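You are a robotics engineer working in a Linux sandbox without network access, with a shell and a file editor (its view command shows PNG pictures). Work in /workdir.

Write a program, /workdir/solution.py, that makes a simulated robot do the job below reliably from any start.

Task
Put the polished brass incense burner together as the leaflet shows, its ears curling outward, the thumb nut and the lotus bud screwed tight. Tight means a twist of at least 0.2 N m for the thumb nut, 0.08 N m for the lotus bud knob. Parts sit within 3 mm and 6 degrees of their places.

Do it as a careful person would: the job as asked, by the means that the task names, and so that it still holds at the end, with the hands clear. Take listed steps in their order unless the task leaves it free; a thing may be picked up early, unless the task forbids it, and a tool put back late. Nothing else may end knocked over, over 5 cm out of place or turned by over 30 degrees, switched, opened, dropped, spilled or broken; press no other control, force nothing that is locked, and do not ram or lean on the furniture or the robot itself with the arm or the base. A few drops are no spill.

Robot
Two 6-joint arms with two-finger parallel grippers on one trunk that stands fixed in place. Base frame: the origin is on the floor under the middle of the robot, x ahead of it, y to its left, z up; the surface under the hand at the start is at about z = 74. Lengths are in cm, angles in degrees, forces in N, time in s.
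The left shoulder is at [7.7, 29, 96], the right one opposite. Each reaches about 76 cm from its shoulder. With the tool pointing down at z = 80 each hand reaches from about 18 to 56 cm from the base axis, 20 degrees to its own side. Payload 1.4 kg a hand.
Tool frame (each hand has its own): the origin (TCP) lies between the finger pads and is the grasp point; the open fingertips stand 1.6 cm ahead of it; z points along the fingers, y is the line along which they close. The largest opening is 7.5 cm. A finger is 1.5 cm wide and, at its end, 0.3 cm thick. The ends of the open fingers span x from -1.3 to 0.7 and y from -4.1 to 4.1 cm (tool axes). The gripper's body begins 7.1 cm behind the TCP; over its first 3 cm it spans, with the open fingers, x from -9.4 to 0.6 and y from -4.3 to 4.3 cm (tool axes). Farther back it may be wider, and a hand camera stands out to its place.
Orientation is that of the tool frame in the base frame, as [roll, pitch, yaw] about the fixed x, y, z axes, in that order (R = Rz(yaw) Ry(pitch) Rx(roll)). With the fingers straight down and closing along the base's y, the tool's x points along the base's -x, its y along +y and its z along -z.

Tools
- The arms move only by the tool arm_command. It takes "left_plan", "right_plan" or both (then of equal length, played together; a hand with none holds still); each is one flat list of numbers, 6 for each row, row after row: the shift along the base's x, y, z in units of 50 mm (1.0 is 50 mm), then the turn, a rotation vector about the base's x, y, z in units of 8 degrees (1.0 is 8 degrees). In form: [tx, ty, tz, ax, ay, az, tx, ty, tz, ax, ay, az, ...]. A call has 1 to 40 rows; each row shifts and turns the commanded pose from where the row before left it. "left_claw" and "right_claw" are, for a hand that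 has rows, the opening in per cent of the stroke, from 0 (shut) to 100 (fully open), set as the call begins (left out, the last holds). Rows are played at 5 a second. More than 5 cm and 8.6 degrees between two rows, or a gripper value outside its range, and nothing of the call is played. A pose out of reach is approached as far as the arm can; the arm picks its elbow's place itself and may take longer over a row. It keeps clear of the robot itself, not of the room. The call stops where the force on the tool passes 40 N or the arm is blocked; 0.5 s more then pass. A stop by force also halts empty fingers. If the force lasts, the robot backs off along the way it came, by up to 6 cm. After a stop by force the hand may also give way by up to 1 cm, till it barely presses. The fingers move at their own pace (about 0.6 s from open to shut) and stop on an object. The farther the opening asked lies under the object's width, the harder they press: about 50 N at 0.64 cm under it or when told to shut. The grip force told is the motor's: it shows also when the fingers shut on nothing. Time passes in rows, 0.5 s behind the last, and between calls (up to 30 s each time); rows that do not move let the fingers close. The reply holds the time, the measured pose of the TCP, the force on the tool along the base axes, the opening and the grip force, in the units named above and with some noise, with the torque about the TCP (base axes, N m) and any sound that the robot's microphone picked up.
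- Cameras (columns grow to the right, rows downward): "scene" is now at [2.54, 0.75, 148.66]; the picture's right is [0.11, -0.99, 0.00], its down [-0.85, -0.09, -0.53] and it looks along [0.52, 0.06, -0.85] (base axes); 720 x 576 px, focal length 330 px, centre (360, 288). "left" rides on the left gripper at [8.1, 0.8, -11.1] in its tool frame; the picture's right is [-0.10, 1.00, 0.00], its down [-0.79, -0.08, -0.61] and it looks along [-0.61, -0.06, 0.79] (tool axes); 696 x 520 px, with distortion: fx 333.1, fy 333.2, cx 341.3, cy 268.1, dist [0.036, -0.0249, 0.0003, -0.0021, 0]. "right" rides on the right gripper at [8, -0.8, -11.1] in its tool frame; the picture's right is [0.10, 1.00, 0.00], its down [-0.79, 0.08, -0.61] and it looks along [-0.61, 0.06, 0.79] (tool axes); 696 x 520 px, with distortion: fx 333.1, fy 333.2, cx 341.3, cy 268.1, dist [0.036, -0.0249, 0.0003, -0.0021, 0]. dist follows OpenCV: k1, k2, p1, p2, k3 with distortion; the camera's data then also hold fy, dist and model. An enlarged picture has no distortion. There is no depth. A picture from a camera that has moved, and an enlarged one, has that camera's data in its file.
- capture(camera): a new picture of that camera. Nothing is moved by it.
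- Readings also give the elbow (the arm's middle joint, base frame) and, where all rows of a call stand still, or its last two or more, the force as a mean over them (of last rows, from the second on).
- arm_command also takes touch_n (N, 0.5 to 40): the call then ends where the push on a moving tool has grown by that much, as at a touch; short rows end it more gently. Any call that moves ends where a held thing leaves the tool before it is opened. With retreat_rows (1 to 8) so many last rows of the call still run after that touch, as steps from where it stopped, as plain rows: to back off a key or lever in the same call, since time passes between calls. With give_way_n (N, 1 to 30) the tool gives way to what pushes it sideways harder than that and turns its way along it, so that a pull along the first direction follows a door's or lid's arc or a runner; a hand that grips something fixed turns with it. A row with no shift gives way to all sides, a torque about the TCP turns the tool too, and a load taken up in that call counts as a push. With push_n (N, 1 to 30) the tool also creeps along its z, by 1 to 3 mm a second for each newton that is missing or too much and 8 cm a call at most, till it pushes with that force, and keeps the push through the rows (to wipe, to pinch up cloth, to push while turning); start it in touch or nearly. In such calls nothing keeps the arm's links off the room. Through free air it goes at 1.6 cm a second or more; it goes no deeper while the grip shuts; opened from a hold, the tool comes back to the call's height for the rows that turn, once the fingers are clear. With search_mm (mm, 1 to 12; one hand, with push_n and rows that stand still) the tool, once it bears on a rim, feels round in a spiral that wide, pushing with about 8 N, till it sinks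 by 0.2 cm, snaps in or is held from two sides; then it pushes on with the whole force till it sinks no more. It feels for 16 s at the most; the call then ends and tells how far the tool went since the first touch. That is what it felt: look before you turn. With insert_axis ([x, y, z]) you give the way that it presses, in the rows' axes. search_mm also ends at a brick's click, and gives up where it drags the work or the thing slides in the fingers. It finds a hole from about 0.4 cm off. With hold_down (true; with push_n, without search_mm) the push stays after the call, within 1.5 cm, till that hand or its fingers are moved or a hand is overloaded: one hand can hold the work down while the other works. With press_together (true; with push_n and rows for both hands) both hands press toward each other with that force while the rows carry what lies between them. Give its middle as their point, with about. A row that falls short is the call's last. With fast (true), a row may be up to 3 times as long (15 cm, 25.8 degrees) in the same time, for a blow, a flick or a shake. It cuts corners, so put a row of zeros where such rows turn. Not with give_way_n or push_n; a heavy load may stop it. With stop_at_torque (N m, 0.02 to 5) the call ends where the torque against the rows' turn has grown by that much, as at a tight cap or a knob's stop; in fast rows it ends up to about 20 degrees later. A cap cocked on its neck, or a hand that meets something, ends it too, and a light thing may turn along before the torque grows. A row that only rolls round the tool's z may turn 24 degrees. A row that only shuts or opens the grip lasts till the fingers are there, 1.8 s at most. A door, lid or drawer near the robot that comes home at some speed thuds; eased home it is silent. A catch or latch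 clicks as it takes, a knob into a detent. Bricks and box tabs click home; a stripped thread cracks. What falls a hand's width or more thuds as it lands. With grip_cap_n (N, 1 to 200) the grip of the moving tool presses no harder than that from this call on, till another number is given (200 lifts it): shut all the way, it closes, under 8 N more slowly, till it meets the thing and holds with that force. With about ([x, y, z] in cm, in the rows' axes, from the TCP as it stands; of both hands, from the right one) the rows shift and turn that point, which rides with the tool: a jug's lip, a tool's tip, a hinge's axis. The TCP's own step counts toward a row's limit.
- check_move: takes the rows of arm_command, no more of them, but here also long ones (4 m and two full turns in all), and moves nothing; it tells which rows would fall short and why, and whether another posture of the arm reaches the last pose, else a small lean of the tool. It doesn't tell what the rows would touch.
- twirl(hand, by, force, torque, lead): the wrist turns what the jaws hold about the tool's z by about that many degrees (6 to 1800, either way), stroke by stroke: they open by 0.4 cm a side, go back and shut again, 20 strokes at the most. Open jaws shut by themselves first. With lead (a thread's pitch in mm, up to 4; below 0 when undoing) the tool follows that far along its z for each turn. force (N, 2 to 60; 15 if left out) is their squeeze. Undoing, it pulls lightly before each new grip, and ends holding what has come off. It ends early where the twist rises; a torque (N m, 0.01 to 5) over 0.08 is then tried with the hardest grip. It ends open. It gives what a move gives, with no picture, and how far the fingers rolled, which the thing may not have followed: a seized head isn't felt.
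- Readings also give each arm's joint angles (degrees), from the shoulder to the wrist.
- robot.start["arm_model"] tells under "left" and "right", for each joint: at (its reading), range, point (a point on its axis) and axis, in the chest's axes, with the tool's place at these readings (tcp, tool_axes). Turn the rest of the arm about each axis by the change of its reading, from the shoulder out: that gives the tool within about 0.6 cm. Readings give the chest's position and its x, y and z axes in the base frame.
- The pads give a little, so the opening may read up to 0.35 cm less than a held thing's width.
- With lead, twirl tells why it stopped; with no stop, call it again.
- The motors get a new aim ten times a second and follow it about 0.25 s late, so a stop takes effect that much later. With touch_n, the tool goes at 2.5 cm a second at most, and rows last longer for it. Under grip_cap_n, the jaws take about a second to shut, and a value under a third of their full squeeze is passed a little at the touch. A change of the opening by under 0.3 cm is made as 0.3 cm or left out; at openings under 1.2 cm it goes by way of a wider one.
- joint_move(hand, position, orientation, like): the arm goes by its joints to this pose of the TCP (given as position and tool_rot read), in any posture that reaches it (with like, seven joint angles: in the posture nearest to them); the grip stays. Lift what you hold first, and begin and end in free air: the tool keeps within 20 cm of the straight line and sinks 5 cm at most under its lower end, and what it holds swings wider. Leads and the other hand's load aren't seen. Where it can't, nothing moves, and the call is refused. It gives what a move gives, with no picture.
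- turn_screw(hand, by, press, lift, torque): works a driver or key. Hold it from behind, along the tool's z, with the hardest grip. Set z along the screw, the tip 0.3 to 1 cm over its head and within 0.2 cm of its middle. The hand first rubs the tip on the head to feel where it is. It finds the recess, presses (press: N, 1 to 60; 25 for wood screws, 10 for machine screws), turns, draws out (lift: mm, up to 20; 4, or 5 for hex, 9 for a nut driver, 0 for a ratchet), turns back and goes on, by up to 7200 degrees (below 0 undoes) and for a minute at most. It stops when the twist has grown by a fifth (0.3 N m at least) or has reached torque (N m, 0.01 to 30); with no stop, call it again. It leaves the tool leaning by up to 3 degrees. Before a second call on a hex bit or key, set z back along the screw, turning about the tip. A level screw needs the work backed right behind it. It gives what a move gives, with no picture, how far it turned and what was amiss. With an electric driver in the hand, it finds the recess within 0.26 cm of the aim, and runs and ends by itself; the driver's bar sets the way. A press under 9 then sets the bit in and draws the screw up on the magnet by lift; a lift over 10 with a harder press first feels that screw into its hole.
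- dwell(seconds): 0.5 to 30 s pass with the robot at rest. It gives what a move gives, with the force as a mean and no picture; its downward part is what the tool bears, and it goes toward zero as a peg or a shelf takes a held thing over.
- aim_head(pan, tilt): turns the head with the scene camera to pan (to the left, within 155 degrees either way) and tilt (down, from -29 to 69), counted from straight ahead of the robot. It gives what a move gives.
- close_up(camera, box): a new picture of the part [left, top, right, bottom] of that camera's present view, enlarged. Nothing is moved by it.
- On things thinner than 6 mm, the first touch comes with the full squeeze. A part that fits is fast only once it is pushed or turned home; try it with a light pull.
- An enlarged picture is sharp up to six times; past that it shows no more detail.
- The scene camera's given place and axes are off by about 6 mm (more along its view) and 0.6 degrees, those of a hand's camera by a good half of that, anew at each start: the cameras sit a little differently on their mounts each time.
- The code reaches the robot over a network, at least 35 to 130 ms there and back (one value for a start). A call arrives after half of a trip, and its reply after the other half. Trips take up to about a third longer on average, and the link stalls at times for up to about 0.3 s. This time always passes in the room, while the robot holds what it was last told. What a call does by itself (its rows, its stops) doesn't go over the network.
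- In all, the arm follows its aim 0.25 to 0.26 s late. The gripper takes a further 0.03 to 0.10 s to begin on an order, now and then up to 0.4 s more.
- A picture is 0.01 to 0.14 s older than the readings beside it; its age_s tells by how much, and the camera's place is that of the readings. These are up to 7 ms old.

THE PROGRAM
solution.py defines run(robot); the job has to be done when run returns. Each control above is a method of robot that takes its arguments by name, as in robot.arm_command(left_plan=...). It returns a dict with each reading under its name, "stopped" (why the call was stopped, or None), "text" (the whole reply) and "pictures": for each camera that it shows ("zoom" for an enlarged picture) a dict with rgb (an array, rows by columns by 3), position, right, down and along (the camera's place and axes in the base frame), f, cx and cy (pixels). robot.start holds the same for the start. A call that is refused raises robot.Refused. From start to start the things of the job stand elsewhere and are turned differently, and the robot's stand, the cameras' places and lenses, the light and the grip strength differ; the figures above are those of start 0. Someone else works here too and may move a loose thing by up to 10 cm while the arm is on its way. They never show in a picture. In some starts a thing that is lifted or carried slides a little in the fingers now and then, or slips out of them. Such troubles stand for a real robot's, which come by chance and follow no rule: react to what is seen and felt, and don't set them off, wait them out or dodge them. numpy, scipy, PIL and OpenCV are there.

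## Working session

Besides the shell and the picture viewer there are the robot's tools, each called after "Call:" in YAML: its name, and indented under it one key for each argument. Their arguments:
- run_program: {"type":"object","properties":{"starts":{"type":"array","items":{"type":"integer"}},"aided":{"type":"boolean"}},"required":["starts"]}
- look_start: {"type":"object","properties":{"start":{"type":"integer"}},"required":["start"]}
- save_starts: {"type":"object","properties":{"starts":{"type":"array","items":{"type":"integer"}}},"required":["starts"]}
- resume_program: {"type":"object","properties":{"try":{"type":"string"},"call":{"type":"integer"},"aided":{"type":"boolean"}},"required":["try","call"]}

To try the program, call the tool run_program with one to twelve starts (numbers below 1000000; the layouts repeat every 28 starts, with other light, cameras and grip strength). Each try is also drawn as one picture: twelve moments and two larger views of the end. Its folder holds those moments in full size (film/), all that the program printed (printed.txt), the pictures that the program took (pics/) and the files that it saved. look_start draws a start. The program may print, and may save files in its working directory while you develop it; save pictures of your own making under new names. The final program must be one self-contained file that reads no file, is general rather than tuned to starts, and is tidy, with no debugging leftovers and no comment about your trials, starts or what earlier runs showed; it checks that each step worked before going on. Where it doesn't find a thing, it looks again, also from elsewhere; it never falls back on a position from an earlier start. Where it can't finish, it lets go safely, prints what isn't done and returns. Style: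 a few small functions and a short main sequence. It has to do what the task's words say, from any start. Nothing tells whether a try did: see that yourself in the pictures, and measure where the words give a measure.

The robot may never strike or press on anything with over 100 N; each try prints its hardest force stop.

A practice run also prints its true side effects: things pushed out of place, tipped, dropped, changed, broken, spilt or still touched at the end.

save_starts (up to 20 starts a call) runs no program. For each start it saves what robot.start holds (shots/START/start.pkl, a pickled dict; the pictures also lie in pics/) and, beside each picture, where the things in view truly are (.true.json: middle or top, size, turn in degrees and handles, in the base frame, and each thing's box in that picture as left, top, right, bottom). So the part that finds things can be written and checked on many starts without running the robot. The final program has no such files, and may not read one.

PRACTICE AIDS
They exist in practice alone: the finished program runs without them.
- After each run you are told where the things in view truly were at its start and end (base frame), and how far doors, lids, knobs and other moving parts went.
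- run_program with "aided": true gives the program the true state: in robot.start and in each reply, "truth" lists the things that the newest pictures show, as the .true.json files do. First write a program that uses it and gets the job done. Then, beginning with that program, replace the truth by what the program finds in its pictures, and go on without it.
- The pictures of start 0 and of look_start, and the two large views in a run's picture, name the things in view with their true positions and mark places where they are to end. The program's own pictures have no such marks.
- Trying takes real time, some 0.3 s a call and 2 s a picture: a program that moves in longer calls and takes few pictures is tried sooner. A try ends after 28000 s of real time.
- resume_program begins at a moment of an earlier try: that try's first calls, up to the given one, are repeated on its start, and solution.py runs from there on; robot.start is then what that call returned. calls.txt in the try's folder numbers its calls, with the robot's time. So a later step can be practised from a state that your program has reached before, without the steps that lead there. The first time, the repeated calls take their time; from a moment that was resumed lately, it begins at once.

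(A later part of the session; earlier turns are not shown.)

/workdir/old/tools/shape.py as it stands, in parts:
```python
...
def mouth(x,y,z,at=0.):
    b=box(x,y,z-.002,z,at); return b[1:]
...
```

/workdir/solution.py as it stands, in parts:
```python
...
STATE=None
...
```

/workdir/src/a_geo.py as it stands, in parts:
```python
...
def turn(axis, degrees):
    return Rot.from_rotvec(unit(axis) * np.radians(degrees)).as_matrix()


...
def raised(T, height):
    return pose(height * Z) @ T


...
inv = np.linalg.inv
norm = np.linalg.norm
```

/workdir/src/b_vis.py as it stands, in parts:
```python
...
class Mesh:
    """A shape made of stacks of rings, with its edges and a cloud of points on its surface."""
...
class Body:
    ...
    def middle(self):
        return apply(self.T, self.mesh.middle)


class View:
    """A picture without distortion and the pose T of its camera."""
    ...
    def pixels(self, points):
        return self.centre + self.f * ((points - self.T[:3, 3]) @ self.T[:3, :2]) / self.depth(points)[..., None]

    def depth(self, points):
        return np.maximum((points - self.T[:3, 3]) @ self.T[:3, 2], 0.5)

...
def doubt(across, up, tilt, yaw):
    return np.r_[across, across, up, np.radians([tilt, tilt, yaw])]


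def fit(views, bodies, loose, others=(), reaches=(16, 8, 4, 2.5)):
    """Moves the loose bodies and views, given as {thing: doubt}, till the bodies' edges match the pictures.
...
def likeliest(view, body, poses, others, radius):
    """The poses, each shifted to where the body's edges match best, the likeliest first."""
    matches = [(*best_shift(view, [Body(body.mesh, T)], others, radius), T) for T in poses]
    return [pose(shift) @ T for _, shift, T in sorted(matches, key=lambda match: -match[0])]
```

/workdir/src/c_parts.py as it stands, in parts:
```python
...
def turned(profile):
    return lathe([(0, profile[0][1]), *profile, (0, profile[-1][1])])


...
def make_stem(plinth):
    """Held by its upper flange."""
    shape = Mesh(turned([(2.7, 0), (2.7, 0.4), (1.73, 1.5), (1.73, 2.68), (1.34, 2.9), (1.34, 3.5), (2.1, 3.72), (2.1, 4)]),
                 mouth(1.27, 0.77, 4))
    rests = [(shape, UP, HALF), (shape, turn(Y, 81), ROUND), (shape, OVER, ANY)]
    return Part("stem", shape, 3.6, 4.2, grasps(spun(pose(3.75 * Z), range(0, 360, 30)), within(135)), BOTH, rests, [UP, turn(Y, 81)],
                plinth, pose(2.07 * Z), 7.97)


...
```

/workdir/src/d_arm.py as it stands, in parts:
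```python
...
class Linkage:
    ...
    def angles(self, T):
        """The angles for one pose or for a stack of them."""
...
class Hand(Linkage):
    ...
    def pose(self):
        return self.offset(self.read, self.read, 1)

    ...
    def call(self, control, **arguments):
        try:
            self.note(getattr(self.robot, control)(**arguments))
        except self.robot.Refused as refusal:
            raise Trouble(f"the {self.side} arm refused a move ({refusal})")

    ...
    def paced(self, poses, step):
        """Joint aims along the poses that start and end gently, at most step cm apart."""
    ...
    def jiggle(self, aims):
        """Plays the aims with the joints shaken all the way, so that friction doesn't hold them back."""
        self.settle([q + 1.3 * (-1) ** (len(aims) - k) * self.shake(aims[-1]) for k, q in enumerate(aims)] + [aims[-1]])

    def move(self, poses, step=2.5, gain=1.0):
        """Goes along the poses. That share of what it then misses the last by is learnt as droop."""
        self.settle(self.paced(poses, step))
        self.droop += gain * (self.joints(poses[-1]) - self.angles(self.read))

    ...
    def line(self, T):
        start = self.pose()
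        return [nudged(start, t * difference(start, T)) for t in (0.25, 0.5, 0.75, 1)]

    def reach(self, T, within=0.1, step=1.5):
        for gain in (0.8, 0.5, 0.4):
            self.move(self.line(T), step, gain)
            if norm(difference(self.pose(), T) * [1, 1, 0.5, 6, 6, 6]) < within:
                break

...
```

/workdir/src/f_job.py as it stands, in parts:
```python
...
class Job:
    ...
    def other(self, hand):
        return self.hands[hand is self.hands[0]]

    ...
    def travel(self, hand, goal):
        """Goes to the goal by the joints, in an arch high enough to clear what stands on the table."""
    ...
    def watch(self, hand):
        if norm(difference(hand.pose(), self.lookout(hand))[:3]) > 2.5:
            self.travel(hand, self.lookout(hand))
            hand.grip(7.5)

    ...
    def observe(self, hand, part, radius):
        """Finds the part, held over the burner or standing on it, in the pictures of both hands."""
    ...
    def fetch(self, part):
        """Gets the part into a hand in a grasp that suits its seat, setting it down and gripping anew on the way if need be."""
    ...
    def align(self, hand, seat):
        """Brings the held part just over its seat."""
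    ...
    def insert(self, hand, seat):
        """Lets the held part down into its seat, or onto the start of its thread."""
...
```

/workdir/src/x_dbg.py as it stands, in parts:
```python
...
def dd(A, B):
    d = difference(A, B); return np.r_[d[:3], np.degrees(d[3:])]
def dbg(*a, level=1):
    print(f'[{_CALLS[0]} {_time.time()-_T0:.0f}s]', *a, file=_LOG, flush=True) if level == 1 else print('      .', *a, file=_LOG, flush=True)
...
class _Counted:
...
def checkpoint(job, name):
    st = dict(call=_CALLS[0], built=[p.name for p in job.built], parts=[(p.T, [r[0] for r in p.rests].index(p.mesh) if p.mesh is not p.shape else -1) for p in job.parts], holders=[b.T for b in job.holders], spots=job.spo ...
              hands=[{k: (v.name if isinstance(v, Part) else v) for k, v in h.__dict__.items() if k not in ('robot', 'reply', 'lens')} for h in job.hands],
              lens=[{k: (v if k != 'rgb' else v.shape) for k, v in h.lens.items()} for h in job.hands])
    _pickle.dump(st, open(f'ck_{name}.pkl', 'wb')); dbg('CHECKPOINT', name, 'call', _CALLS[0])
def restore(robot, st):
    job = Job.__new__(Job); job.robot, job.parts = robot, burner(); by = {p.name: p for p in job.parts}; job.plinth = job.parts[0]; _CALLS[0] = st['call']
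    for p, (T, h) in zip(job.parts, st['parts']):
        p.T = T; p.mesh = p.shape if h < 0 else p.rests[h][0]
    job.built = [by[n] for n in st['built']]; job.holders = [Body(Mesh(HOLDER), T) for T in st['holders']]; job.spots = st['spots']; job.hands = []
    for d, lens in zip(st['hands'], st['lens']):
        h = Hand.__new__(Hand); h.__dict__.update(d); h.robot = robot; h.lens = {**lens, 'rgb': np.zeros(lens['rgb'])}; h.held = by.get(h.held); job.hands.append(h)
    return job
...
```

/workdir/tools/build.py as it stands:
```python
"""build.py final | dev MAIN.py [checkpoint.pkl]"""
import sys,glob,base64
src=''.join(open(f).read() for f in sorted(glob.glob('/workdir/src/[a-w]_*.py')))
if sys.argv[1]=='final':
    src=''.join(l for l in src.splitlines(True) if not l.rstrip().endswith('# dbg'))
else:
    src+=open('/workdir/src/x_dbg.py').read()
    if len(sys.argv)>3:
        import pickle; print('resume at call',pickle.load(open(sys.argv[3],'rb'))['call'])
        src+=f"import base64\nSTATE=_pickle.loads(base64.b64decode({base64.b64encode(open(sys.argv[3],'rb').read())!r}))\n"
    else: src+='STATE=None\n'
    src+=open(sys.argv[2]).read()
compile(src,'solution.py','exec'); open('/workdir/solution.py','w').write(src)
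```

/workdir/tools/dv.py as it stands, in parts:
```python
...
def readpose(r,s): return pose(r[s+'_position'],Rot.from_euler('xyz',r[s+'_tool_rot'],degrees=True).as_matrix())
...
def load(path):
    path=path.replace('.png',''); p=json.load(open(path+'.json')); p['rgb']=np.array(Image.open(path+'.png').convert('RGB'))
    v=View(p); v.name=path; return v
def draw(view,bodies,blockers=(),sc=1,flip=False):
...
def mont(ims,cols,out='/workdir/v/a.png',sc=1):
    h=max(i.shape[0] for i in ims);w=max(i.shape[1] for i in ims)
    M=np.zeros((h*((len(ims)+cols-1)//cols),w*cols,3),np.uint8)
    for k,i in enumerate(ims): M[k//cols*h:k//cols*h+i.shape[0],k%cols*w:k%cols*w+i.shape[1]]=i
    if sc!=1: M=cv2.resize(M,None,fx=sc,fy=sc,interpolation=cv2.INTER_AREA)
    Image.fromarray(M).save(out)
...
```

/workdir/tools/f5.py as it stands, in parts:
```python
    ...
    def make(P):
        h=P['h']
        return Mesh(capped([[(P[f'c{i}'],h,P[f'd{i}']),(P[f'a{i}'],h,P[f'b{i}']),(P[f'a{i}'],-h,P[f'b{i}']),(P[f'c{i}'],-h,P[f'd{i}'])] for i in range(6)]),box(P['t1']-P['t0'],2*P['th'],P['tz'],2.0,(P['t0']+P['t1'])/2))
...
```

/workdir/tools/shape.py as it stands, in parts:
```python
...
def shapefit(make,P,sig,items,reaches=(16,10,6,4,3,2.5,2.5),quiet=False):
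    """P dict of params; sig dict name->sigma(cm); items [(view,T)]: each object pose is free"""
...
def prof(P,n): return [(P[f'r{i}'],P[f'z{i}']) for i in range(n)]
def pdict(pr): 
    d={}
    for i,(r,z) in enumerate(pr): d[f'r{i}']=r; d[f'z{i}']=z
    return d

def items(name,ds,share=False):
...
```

View /workdir/v/a.png

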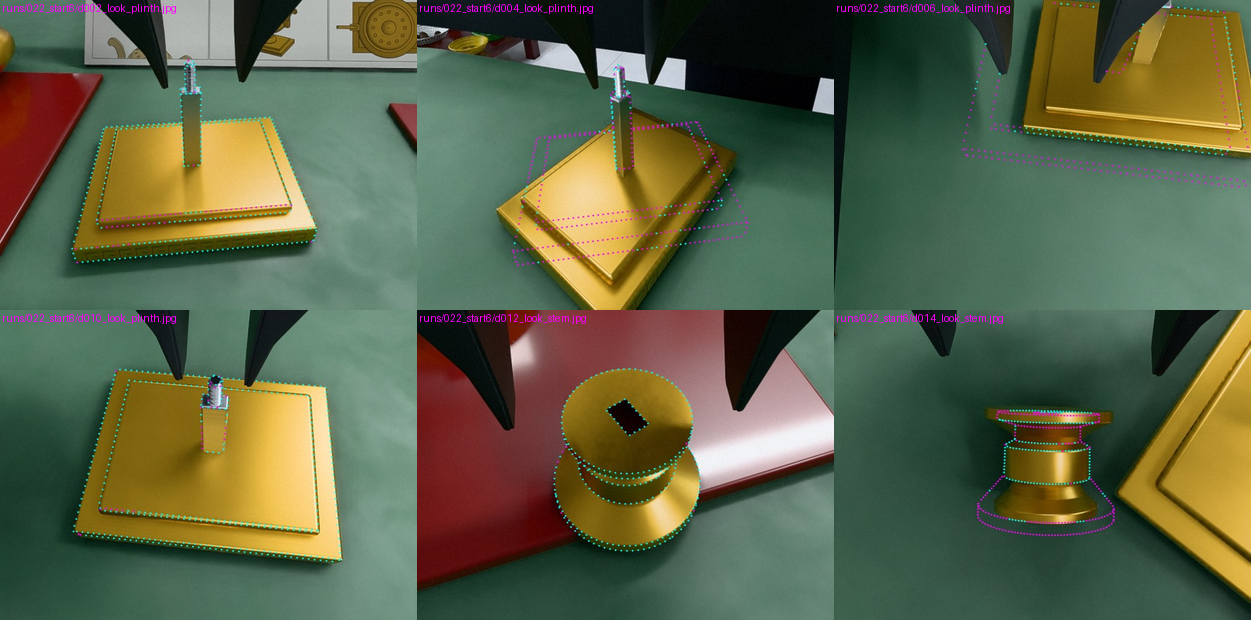

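```bash
cd /workdir
grep -n -B6 -A8 'REPLY stopped in row 12' runs/022_start3/log.txt | cut -c1-200; grep -c 'lift' runs/022_start3/log.txt; grep -E '^(6[7-9]|70) ' runs/022_start6/calls.txt; grep -B3 'REPLY stopped in row 7' runs/022_start6/log.txt | cut -c1-200; cat tools/shape.py; cat tools/f5.py | head -40
```

```text
215-      . travel left [31.56 18.89 95.  ] [ -8.  -4. 106.  74.  44.  85.] [2.5, 2.5, 2.5, 2.5, 2.5, 2.5]
216-      . travel right [ 40.1  -19.86  83.05] [14. 35. 80. 67. -2. -1.] [2.5, 2.5, 2.5, 2.5, 2.5, 2.5]
217-[257 1242s] look thumb nut 0.9 jump [-0.93  0.09 -0.13  0.38 -1.15  0.23] part [ 40.22 -19.82  75.82] [-0.01 -0.    1.  ] 
218-[257 1242s] plan thumb nut [0.65] right 0 [14 44 79 61 -2 -1] [ 56  24  90  71  -2 -93] [28. -3. 82.] [0. 0. 1.]
219-[259 1246s] look thumb nut 0.89 jump [ 0.04 -0.02  0.08  0.13  0.11  0.49] part [ 40.21 -19.82  75.82] [-0.02 -0.    1.  ] 
220-[261 1250s] grip thumb nut 2.61 51.6 [-0.01 -0.05  0.    0.02 -0.06 -0.03]
221:[262 1253s] REPLY stopped in row 12 (right hand): the held thing left the tool; the commanded pose is now the measured one [('stopped in row 12 (right hand)', 'the held thing left the tool; the co
222-[262 1253s] TROUBLE the right arm was stopped in row 12 (right hand): the held thing left the tool; the commanded pose is now the measured one
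223-      . travel left [26. 44. 98.] [32.  1. 90. 88. -1.  3.] [2.5, 2.5, 2.5, 2.5, 2.5, 2.5]
224-      . travel right [ 26. -44.  98.] [-38.   7.  85.  93.  -2.  -8.] [2.5, 2.5, 2.5, 2.5, 2.5, 2.5]
225-      . find [0.76 0.75 0.75]
226-[270 1270s] burner [ 0.   -0.01  0.   -0.    0.   -0.01]
227-      . find [0.95 0.95 0.95]
228-      . find [0.88 0.62 0.56]
229-      . find [0.76 0.76 0.62]
14
67 211.1 s arm_command
68 215.3 s arm_command
69 218.0 s arm_command
70 219.8 s arm_command
[67 228s] grip stem 4.06 56.3 [ 0.03 -0.04  0.08  0.18 -0.08  0.15]
[68 233s] lift 4.06 [ 0.02  0.5  -0.39 -0.21  0.1  -0.18]
      . travel left [27.51 -4.9  90.99] [-60.  41.  50.  87.   3.  30.] [2.0, 2.0, 2.0, 2.0, 2.0, 2.0]
[69 236s] REPLY stopped in row 7 (left hand): the held thing left the tool; the commanded pose is now the measured one [('stopped in row 7 (left hand)', 'the held thing left the tool; the commanded po
import sys; sys.path.insert(0,'/workdir/tools')
from dv import *
def shapefit(make,P,sig,items,reaches=(16,10,6,4,3,2.5,2.5),quiet=False):
    """P dict of params; sig dict name->sigma(cm); items [(view,T)]: each object pose is free"""
    names=[k for k in P if sig.get(k,sig['*'])>0]; P=dict(P); P0=dict(P)
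    ids=[]; [ids.append(id(T)) for v,T in items if id(T) not in ids]; slot=[ids.index(id(T)) for v,T in items]; uniq=[Body(None,items[slot.index(k)][1].copy()) for k in range(len(ids))]
    bodies=[uniq[k] for k in slot]; first=[T.copy() for v,T in items]
    for reach in reaches:
      for it in range(3):
        M=make(P); dM=[(make({**P,k:P[k]+1e-3}).edges[:,:2]-M.edges[:,:2])/1e-3 for k in names]
        n=len(names); N=n+6*len(uniq); H=np.zeros((N,N)); g=np.zeros(N)
        for i,k in enumerate(names): w=sig.get(k,sig['*'])**-2; H[i,i]=w; g[i]=w*(P0[k]-P[k])
        rep=[]
        for j,((v,_),b) in enumerate(zip(items,bodies)):
            b.mesh=M; s=n+6*slot[j]
            pp=getattr(v,'pr',(1.5,.08)); pr=np.r_[np.ones(3)*pp[0],np.ones(3)*pp[1]]**-2; H[s:s+6,s:s+6]+=np.diag(pr); g[s:s+6]+=pr*difference(b.T,first[j])
            a,c,n1,n2=M.edges.transpose(1,0,2); ray=apply(np.linalg.inv(b.T),v.T[:3,3])-a
            f1,f2=(ray*n1).sum(1)>0,(ray*n2).sum(1)>0; idx=np.nonzero((f1!=f2)|(M.sharp&f1))[0]
            L=np.linalg.norm(v.pixels(apply(b.T,a[idx]))-v.pixels(apply(b.T,c[idx])),axis=1); tot=np.cumsum(L)
            t=np.arange(1,tot[-1],max(3,tot[-1]/1200)); i=np.searchsorted(tot,t); fr=((tot[i]-t)/L[i])[:,None]; e=idx[i]
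            p=c[e]+(a[e]-c[e])*fr; ok=v.unhidden(apply(b.T,p),np.concatenate([apply(b.T,M.faces)]+[apply(o.T,o.mesh.faces) for o in getattr(v,"block",[])])); p,e,fr=p[ok],e[ok],fr[ok]
            uv,nn,off,st=nearest_edges(v,b,p,unit(c[e]-a[e]),reach); X=apply(b.T,p)
            G=np.c_[nn,-((uv-v.centre)*nn).sum(1)/v.f]@v.T[:3,:3].T*(v.f/v.depth(X))[:,None]
            J=np.zeros((len(X),N)); J[:,s:s+6]=np.c_[G,np.cross(X-b.T[:3,3],G)]
            Gl=G@b.T[:3,:3]
            for q,d in enumerate(dM): J[:,q]=((d[e,1]+(d[e,0]-d[e,1])*fr)*Gl).sum(1)
            w=st/(1+(2.5*off/reach)**2)/reach**2
            H+=J.T@(J*w[:,None]); g+=J.T@(w*off); rep.append(np.mean(st*(abs(off)<1.5)))
        st=np.linalg.solve(H,g)
        for i,k in enumerate(names): P[k]+=st[i]
        for j,b in enumerate(uniq): b.T=nudged(b.T,st[n+6*j:n+6*j+6])
    sd=np.sqrt(np.diag(np.linalg.inv(H)))
    if not quiet:
        print('found',np.round(rep,2)); print(', '.join(f'{k}={P[k]:.3f}'+(f'(+-{sd[names.index(k)]:.2f})' if k in names and sd[names.index(k)]>.015 else '') for k in P))
    for b in bodies: b.mesh=make(P)
    return P,bodies
def prof(P,n): return [(P[f'r{i}'],P[f'z{i}']) for i in range(n)]
def pdict(pr): 
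    d={}
    for i,(r,z) in enumerate(pr): d[f'r{i}']=r; d[f'z{i}']=z
    return d

def items(name,ds,share=False):
    parts={p.name:p for p in burner()}; out=[]
    for d in ds:
        vs,b=dviews(d)
        for v in vs:
            v.block=[Body(parts[k].shape,T) for k,T in b.items() if k!=name]+[w.fingers for w in vs]
            out.append((v,b[name] if share else b[name].copy()))
    return out
import sys; sys.path.insert(0,'/workdir/tools')
from shape import *
R='runs/021_start13/'
which=sys.argv[1]
if which=='ear':
    P={}
    for i,((a,b),(c,d)) in enumerate(EAR_OUTLINE): P.update({f'a{i}':a,f'b{i}':b,f'c{i}':c,f'd{i}':d})
    P.update(h=0.28,t0=-0.5,t1=0.5,th=0.28,tz=0.0)
    def make(P):
        h=P['h']
        return Mesh(capped([[(P[f'c{i}'],h,P[f'd{i}']),(P[f'a{i}'],h,P[f'b{i}']),(P[f'a{i}'],-h,P[f'b{i}']),(P[f'c{i}'],-h,P[f'd{i}'])] for i in range(6)]),box(P['t1']-P['t0'],2*P['th'],P['tz'],2.0,(P['t0']+P['t1'])/2))
    it=items('first ear',[R+'d003',R+'d004'],True)
    for v,T in it: v.pr=(0.3,0.05)
    P,b=shapefit(make,P,{'*':0.04,'t0':.2,'t1':.2,'th':.1,'tz':.3},it,(8,6,4,3,2.5))
if which=='lid':
    pr=[(4.2, 0), (4.2, 0.7), (4.9, 0.7), (4.9, 0.95), (4.37, 1.07), (4.21, 1.7), (4.05, 2.1), (3.78, 2.4),(3.14, 2.7), (2.31, 3.0), (1.56, 3.3), (1.29, 3.4), (1.29, 4.73)]
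    P=pdict(pr); P.update(sr=.26,sz=5.7)
    make=lambda P: Mesh(turned(prof(P,13)),stud(P['sr'],P['z12'],P['sz']))
    it=items('lid',[R+'d008',R+'d009',R+'d010',R+'d013',R+'d017'],True)
    for v,T in it: v.pr=(0.3,0.05)
    P,b=shapefit(make,P,{'*':0.1,'z2':0,**{f'z{i}':0 for i in range(5,11)}},it,(8,6,4,3,2.5))
if which=='bud':
    pr=[(1.05, 0), (1.05, 0.28), (0.75, 0.72), (1.08, 1.25), (1.31, 1.6), (1.35, 2), (1.31, 2.4), (1.17, 2.7),(0.92, 3.1), (0.55, 3.5), (0.02, 4)]
    P=pdict(pr)
    make=lambda P: Mesh(turned(prof(P,11)))
    it=items('lotus bud',[R+f'd01{i}' for i in (3,4,5,6,7)],True)
    for T in {id(T):T for v,T in it}.values(): T[:]=T@pose(-0.22*Z)
    for v,T in it: v.pr=(0.3,0.05)
    P,b=shapefit(make,P,{'*':0.08,'r10':0,'z0':0,**{f'z{i}':0 for i in range(3,10)}},it,(8,6,4,3,2.5))
print([dd(T,x.T) for (v,T),x in zip(it,b)][::2])
ims=[]
for (v,T),x in list(zip(it,b))[:8]:
    im=draw(v,[x],v.block,2); c=v.pixels(x.middle())*2; r=int(x.mesh.size*v.f/v.depth(x.middle())*1.2)+10
    ims.append(cv2.resize(cv2.getRectSubPix(im,(2*r,2*r),tuple(c.tolist())),(400,400),interpolation=cv2.INTER_AREA)[::-1,::-1])
mont(ims,4,f'/workdir/v/{which}.png')
```

```bash
cd /workdir; export OMP_NUM_THREADS=1; ls runs/022_start1/*stem*.jpg runs/022_start13/*stem*.jpg; cat > tools/f6.py <<'EOF'
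import sys; sys.path.insert(0,'/workdir/tools')
from shape import *
pr=[(2.7,0),(2.7,0.38),(1.5,0.9),(1.4,1.5),(1.78,1.6),(1.78,2.68),(1.34,2.9),(1.34,3.1),(2.1,3.72),(2.1,4)]
P=pdict(pr); make=lambda P: Mesh(turned(prof(P,10)),mouth(1.27,.77,P['z9']))
it=items('stem',['runs/022_start6/d014','runs/022_start6/d020'],True)
for v,T in it: T[:]=T@pose(4*Z,turn(Y,180)); T[:]=pose(T[:3,3]+0*Z,T[:3,:3]); v.pr=(1.5,.2)
ims=[]
for v,T in it:
    b=Body(make(P),T); b.T=likeliest(v,b,[T@pose(2*Z,turn(Y,a))@pose(-2*Z) for a in (-20,-10,0,10,20)],[],1)[0]; fit([v],[b],{b:doubt(1,1,10,10)},[],(30,20,12,8)); T[:]=b.T
    ims.append(draw(v,[b],[],1)[::-1,::-1]); ims.append(v.rgb.astype(np.uint8)[::-1,::-1])
mont([cv2.resize(i[100:420,200:520].copy(),None,fx=2,fy=2,interpolation=cv2.INTER_CUBIC) for i in ims[:2]],2,'/workdir/v/a.png')
EOF
python3 tools/f6.py
```

```text
runs/022_start1/d005_look_stem.jpg
runs/022_start1/d006_look_stem.jpg
runs/022_start1/d007_observe_stem.jpg
runs/022_start1/d008_observe_stem.jpg
runs/022_start1/d009_observe_stem.jpg
runs/022_start1/d010_observe_stem.jpg
runs/022_start13/d005_look_stem.jpg
runs/022_start13/d006_look_stem.jpg
runs/022_start13/d007_observe_stem.jpg
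runs/022_start13/d008_observe_stem.jpg
runs/022_start13/d009_observe_stem.jpg
runs/022_start13/d010_observe_stem.jpg
```

View /workdir/v/a.png

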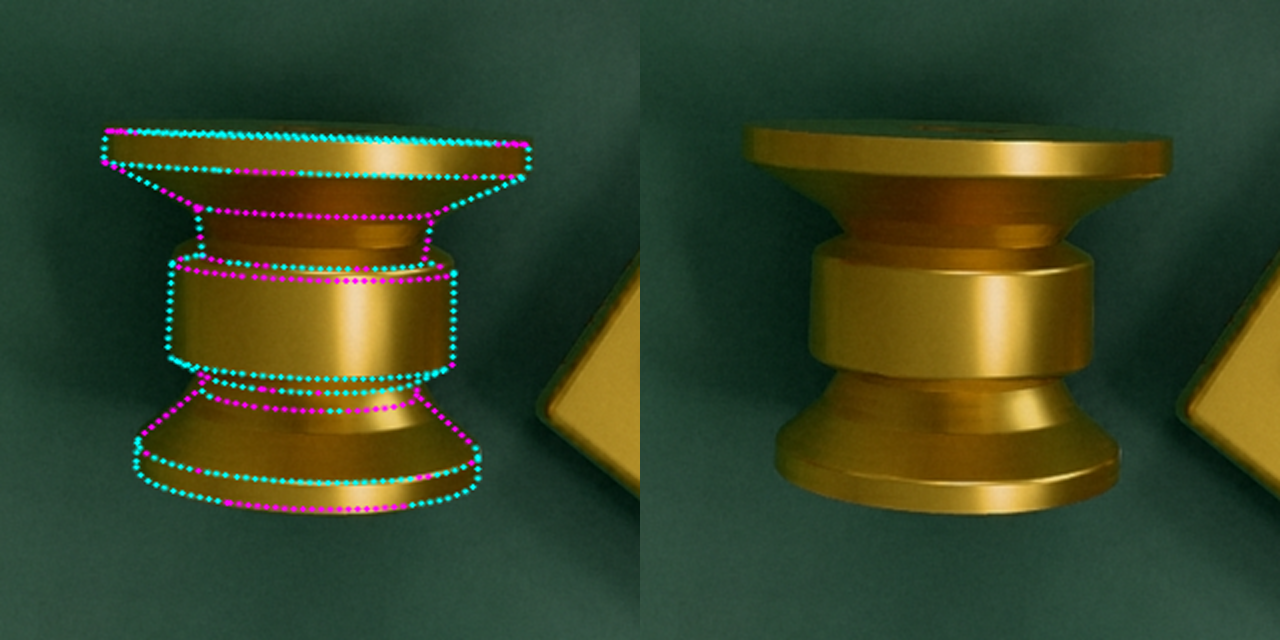

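```bash
cd /workdir; export OMP_NUM_THREADS=1; cat > tools/f6.py <<'EOF'
import sys; sys.path.insert(0,'/workdir/tools')
from shape import *
pr=[(2.7,0),(2.7,0.4),(1.6,0.9),(1.3,1.4),(1.78,1.65),(1.78,2.68),(1.3,2.9),(1.55,3.35),(2.1,3.72),(2.1,4)]
P=pdict(pr); make=lambda P: Mesh(turned(prof(P,10)),mouth(1.27,.77,P['z9']))
it=items('stem',['runs/022_start6/d014','runs/022_start6/d020'],False)
for v,T in it:
    T[:]=T@pose(4*Z,turn(Y,180)); v.pr=(1.5,.2)
    b=Body(make(P),T); b.T=likeliest(v,b,[T@pose(2*Z,turn(Y,a))@pose(-2*Z) for a in (-20,-10,0,10,20)],[],1)[0]; fit([v],[b],{b:doubt(1,1,10,10)},[],(30,20,12,8)); T[:]=b.T
i2=items('stem',[f'runs/022_start{s}/d0{k}' for s,k in ((1,'07'),(1,'10'),(13,'08'),(13,'10'),(1,'06'),(13,'06'))],True)
for v,T in i2: v.pr=(.3,.05)
it+=i2
P,b=shapefit(make,P,{'*':0.12,'z0':0,'z9':0.02,'r0':.02,'r9':.03},it,(10,8,6,4,3,2.5))
ims=[]
for (v,T),x in list(zip(it,b))[:8]:
    im=draw(v,[x],v.block,2); c=v.pixels(x.middle())*2; r=int(x.mesh.size*v.f/v.depth(x.middle())*1.2)+10
    ims.append(cv2.resize(cv2.getRectSubPix(im,(2*r,2*r),tuple(c.tolist())),(320,320),interpolation=cv2.INTER_AREA)[::-1,::-1])
mont(ims,4,f'/workdir/v/a.png')
EOF
python3 tools/f6.py
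```

```text
found [0.81 0.85 0.89 0.89 0.75 0.81 0.95 0.84 0.82 0.77 0.94 0.97]
r0=2.693, z0=0.000, r1=2.691, z1=0.399, r2=1.483, z2=0.975, r3=1.338(+-0.04), z3=1.532, r4=1.734, z4=1.495, r5=1.739, z5=2.671, r6=1.286(+-0.05), z6=2.564(+-0.03), r7=1.562(+-0.04), z7=3.233(+-0.05), r8=2.083, z8=3.687, r9=2.111, z9=4.011
```

View /workdir/v/a.png

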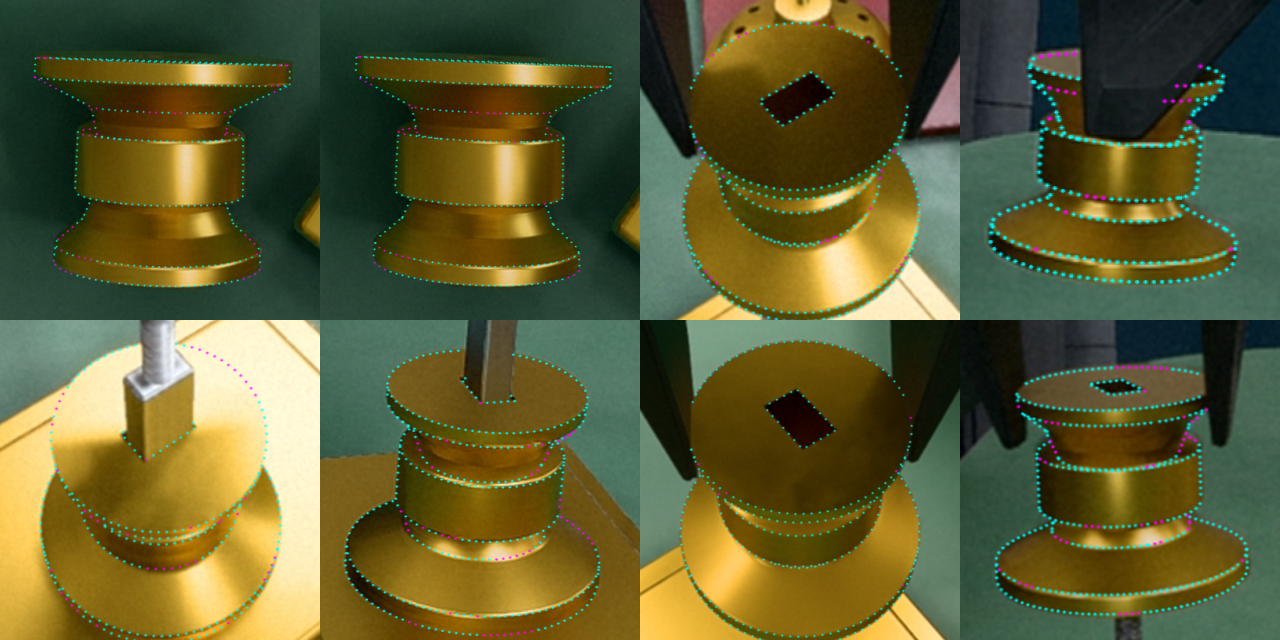

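```bash
cd /workdir; python3 - <<'EOF'
s=open('/workdir/src/c_parts.py').read()
s=s.replace("""    shape = Mesh(turned([(2.7, 0), (2.7, 0.4), (1.73, 1.5), (1.73, 2.68), (1.34, 2.9), (1.34, 3.5), (2.1, 3.72), (2.1, 4)]),
                 mouth(1.27, 0.77, 4))""","""    shape = Mesh(turned([(2.69, 0), (2.69, 0.4), (1.48, 0.97), (1.32, 1.5), (1.735, 1.5), (1.735, 2.67), (1.3, 2.67), (1.56, 3.23),
                         (2.09, 3.69), (2.1, 4)]), mouth(1.27, 0.77, 4))""")
open('/workdir/src/c_parts.py','w').write(s)
EOF
cat > /tmp/m.py <<'EOF'
def run(robot):
    robot = _Counted(robot); job = restore(robot, STATE); part = job.parts[3]
    plan = job.fetch(part); hand, seat = plan.hand, plan.goal
    job.watch(job.other(hand)); job.travel(hand, raised(seat, part.entry + 2.5) @ hand.grasp); job.observe(hand, part, 4)
    job.align(hand, seat); checkpoint(job, 'aligned'); _pickle.dump(seat, open('seat.pkl', 'wb'))
    at = lambda x, y, h: pose([x, y, h]) @ seat @ hand.grasp
    now = lambda: dd(seat, hand.pose() @ inv(hand.grasp))
    for k in range(6):
        hand.reach(at(0, 0, 3.0), 0.08); a = now()
        if k % 2: hand.move(hand.line(at(0, 0, 1.9)), 0.3, gain=0)
        else: hand.jiggle(hand.paced(hand.line(at(0, 0, 1.9)), 0.2))
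        dbg('AIR', 'move' if k % 2 else 'jiggle', a, now())
    for x in (0, -0.15, 0.15, -0.3):
        for y in (0, -0.15, 0.15):
            hand.move(hand.line(at(x, y, 1.8)), 0.5, gain=0); hand.reach(at(x, y, 1.75), 0.07); a = now()
            hand.move(hand.line(at(x, y, 1.05)), 0.2, gain=0); dbg('HOP', x, y, a[:3], now())
    hand.move(hand.line(at(0, 0, 1.9)), 0.5, gain=0); job.align(hand, seat)
    for x, y in ((0.3, 0), (-0.3, 0), (0, 0.3)):
        hand.reach(at(x, y, 1.7), 0.1); a = now()
        hand.call('arm_command', right_plan=[0.0] * 30, push_n=4, search_mm=5)
        dbg('SEARCH', a[:3], now(), hand.reply['stopped'], hand.reply['text'][:500].replace('\n', ' | '))
        hand.aim = hand.angles(hand.read) + hand.droop
        hand.move(hand.line(at(0, 0, 2.2)), 0.5, gain=0); dbg('  back', now()); hand.reach(at(0, 0, 2.2), 0.1)
EOF
python3 tools/build.py dev /tmp/m.py runs/022_start3/ck_bowl.pkl
```

```text
resume at call 85
```

Call:
resume_program:
  try: "022_start3"
  call: 85

```text
start 3: the program ran to its end; ended at 644 s after 100 calls; force stops 0; side effects: burner nut is still touched; picture: runs/023_start3/film.png
truly, at the start (base frame, cm): brass plinth middle [50.9, 17.2, 79.0], turned -81.0 degrees; burner stem middle [45.6, 47.6, 76.8], turned 18.0 degrees; burner bowl middle [57.5, 41.8, 78.1], turned -88.0 degrees; burner ear middle [57.2, -0.1, 78.3], turned 90.0 degrees; burner ear middle [57.2, -9.9, 78.3], turned -90.0 degrees; pierced burner lid middle [47.0, -1.0, 77.6], turned -90.0 degrees; thumb nut middle [50.1, -14.4, 76.3], turned 37.0 degrees; lotus bud knob middle [42.4, -10.4, 76.1], turned 44.0 degrees; long red lacquer board middle [53.5, 41.6, 74.4], turned -88.0 degrees; square red lacquer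 board middle [51.0, -5.0, 75.3], turned -90.0 degrees
truly, at the end (base frame, cm): brass plinth middle [27.0, -3.7, 79.0], turned -62.0 degrees; burner stem middle [27.0, -3.7, 78.2], turned -62.0 degrees; burner bowl middle [27.0, -3.8, 83.5], turned 118.0 degrees; burner ear middle [57.2, -0.1, 78.3], turned 90.0 degrees; burner ear middle [57.2, -9.9, 78.3], turned -90.0 degrees; pierced burner lid middle [47.0, -1.0, 77.6], turned -90.0 degrees; thumb nut middle [26.6, -4.2, 86.1], turned 65.0 degrees; lotus bud knob middle [42.1, -10.2, 76.1], turned 135.0 degrees; square red lacquer board middle [51.0, -5.0, 75.3], turned -90.0 degrees; long red lacquer board middle [53.5, 41.6, 74.4], turned -88.0 degrees
```

```bash
cd /workdir; grep -v '^      \.' runs/023_start3/log.txt | cut -c1-700 | awk '/miss/{f=1} f'
```

```text
[101 317s]    miss [-0.12 -0.02  0.07] [ 0.1  -0.34 -0.89]
[102 322s] CHECKPOINT aligned call 102
[104 330s] AIR jiggle [ 0.04 -0.02  3.    0.08 -0.07  0.07] [-0.07 -0.1   1.93 -0.16  0.09  0.07]
[107 340s] AIR move [ 0.03  0.03  3.07  0.17 -0.12  0.07] [ 0.03  0.06  1.87  0.12 -0.21  0.17]
[109 348s] AIR jiggle [ 0.02 -0.01  2.96 -0.17  0.09  0.07] [-0.03 -0.01  1.97  0.04 -0.15  0.07]
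[112 358s] AIR move [ 0.03  0.06  3.02 -0.08 -0.18 -0.04] [ 0.09  0.11  1.88  0.09 -0.07  0.07]
[114 366s] AIR jiggle [-0.01 -0.07  3.04  0.   -0.02  0.07] [ 0.03  0.11  1.97  0.18 -0.12  0.07]
[116 373s] AIR move [-0.02 -0.02  3.05 -0.05  0.05 -0.23] [ 0.02  0.05  1.87  0.08 -0.07  0.17]
[120 390s] HOP 0 0 [-0.01 -0.    1.76] [ 0.15 -0.01  1.38  0.08 -0.43  0.26]
[124 406s] HOP 0 -0.15 [-0.01 -0.19  1.83] [ 0.1  -0.13  1.4   0.15 -0.34 -0.04]
[129 424s] HOP 0 0.15 [-0.03  0.13  1.82] [ 0.12  0.17  1.4   0.21 -0.26  0.07]
[132 435s] HOP -0.15 0 [-0.14  0.03  1.77] [-0.15  0.03  0.99 -0.06  0.04  0.07]
[137 456s] HOP -0.15 -0.15 [-0.22 -0.26  1.74] [-0.02 -0.15  1.38  0.16 -0.56 -0.15]
[142 479s] HOP -0.15 0.15 [-0.12  0.2   1.8 ] [-0.06  0.18  1.4   0.19 -0.12  0.07]
[145 492s] HOP 0.15 0 [0.14 0.03 1.72] [ 0.3   0.02  1.37  0.17 -0.48 -0.04]
[148 504s] HOP 0.15 -0.15 [ 0.15 -0.19  1.78] [ 0.31 -0.16  1.37  0.24 -0.54 -0.04]
[151 516s] HOP 0.15 0.15 [0.16 0.09 1.75] [ 0.36  0.2   1.36  0.27 -0.54 -0.04]
[154 528s] HOP -0.3 0 [-0.29  0.06  1.73] [-0.18  0.09  1.03  0.1  -0.28  0.06]
[157 540s] HOP -0.3 -0.15 [-0.25 -0.1   1.79] [-0.2  -0.01  1.04  0.2  -0.11 -0.03]
[162 560s] HOP -0.3 0.15 [-0.35  0.25  1.75] [-0.23  0.27  1.39  0.21 -0.33  0.06]
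[166 573s] observe [0.76 0.83] [0.74 0.74 0.78 0.69] jump [ 0.14  0.06  0.    0.13  0.07 -0.01] slid [-0.02  0.   -0.01 -0.03 -0.6  -0.46]
[166 573s]    miss [-0.18 -0.12 -0.04] [-0.52 -0.52 -0.53]
[169 609s] SEARCH [ 0.25 -0.06  1.63] [-0.01  0.18  1.29  2.32 -3.23  0.4 ] None time_s: 565.2 | left_position: [31.02, 17.75, 95.67] | left_tool_rot: [177.9, 44.0, 83.8] | left_ft_force: [0.3, 0.3, -0.1] | left_mean force: [-0.04, 0.04, 0.01] | left_torque: [0.02, 0.02, -0.03] | left_finger_gap: 7.45 | left_gripper_force: 0.1 | left_joint angles: [8.6, -4.2, 0.0, 117.8, 61.2, 46.2, -84.6] | left_elbow: [6.09, 29.97, 122.31] | right_position: [27.35, -4.86, 87.2] | right_tool_rot: [-179.7, 0.4, -32.9] | right_ft_force: [0.3, -2.8, 3.2] | right_mean force: [-0.39, 0.54, 5.5] | right_torque: [0.05, -0.03
[170 616s]   back [-0.84 -0.49  1.49 -1.72  1.39 -0.25]
[176 656s] SEARCH [-0.32 -0.01  1.65] [-0.14  0.03  0.51  0.41  1.12 -0.15] stopped in row 5 (right hand): it sank and bears again, or is held from two sides; the commanded pose is now the measured one time_s: 597.4 | left_position: [31.02, 17.75, 95.66] | left_tool_rot: [177.9, 44.0, 83.8] | left_ft_force: [-0.3, 0.1, 0.3] | left_mean force: [-0.06, -0.04, 0.01] | left_torque: [0.0, -0.03, 0.01] | left_finger_gap: 7.45 | left_gripper_force: 0.0 | left_joint angles: [8.6, -4.2, 0.0, 117.8, 61.2, 46.2, -84.6] | left_elbow: [6.09, 29.97, 122.31] | right_position: [27.45, -4.88, 86.42] | right_tool_rot: [176.4, 3.1, -33.5] | right_ft_force: [-0.1, -0.7, 0.5] | right_mean force: [-1.31, 0.15, 5.
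[177 662s]   back [ 0.02 -0.1   2.09 -0.15  0.06  0.07]
[181 698s] SEARCH [-0.06  0.29  1.66] [-0.22  0.46  1.25  1.98 -3.87  0.18] None time_s: 629.4 | left_position: [31.01, 17.75, 95.66] | left_tool_rot: [177.9, 44.0, 83.8] | left_ft_force: [0.0, -0.3, -0.6] | left_mean force: [-0.02, 0.0, 0.04] | left_torque: [-0.02, 0.04, -0.02] | left_finger_gap: 7.45 | left_gripper_force: 0.1 | left_joint angles: [8.6, -4.2, 0.0, 117.8, 61.2, 46.2, -84.6] | left_elbow: [6.09, 29.97, 122.31] | right_position: [27.11, -4.57, 87.16] | right_tool_rot: [-179.7, -0.4, -33.1] | right_ft_force: [-0.8, -3.4, 4.5] | right_mean force: [-0.46, 0.43, 5.48] | right_torque: [0.07, 
[182 705s]   back [-0.94 -0.02  1.44 -0.77  1.81  0.23]
```

```bash
cd /workdir; export OMP_NUM_THREADS=1; python3 - <<'EOF'
import sys; sys.path.insert(0,'/workdir/tools')
from dv import *
M0=None
for n in range(0,14,2):
    s=pickle.load(open(f'shots/{n}/start.pkl','rb')); M=inv(readpose(s,'right'))@View(s['pictures']['right']).read
    M0=M if M0 is None else M0; print(n,dd(M0,M).round(3), s['pictures']['right']['position'], s['pictures']['right']['right'])
log=pickle.load(open('runs/005_start13/log.pkl','rb')); M0=None;last=None
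for r in log[:60]:
    if not isinstance(r,dict): r=r[-1] if isinstance(r[-1],dict) else None
    if not r: continue
    if 'left_position' in r: last=r
    for k,p in (r.get('pictures') or {}).items():
        if k=='left' or (k=='zoom' and norm(np.array(p['position'])-last['left_position'])<15):
            M=inv(readpose(last,'left'))@View(p).read; M0=M if M0 is None else M0; print(k,'same' if last is r else 'later',dd(inv(M0),inv(M)).round(3), dd(pose(),M@inv(M0)).round(3))
EOF
```

```text
0 [0. 0. 0. 0. 0. 0.] [ 19.53 -45.6  111.67] [-0.09  1.   -0.01]
2 [-0.09  0.02  0.03 -0.09 -0.03 -0.  ] [ 18.14 -47.11 110.45] [-0.09  1.   -0.01]
4 [-0.07 -0.04  0.01 -0.16  0.04  0.03] [ 20.08 -44.29 107.28] [-0.09  1.   -0.02]
6 [-0.08  0.05  0.03 -0.09 -0.2  -0.02] [ 16.62 -49.16 107.45] [-0.09  1.   -0.01]
8 [ 0.01  0.05  0.01  0.08 -0.01  0.01] [ 17.48 -47.95 107.32] [-0.09  1.   -0.01]
10 [-0.01  0.01  0.01  0.04 -0.08  0.03] [ 22.76 -13.67 110.94] [-0.1   0.99  0.01]
12 [ 0.01  0.04  0.01  0.03 -0.05  0.02] [ 20.69 -43.07 109.63] [-0.09  1.   -0.01]
```

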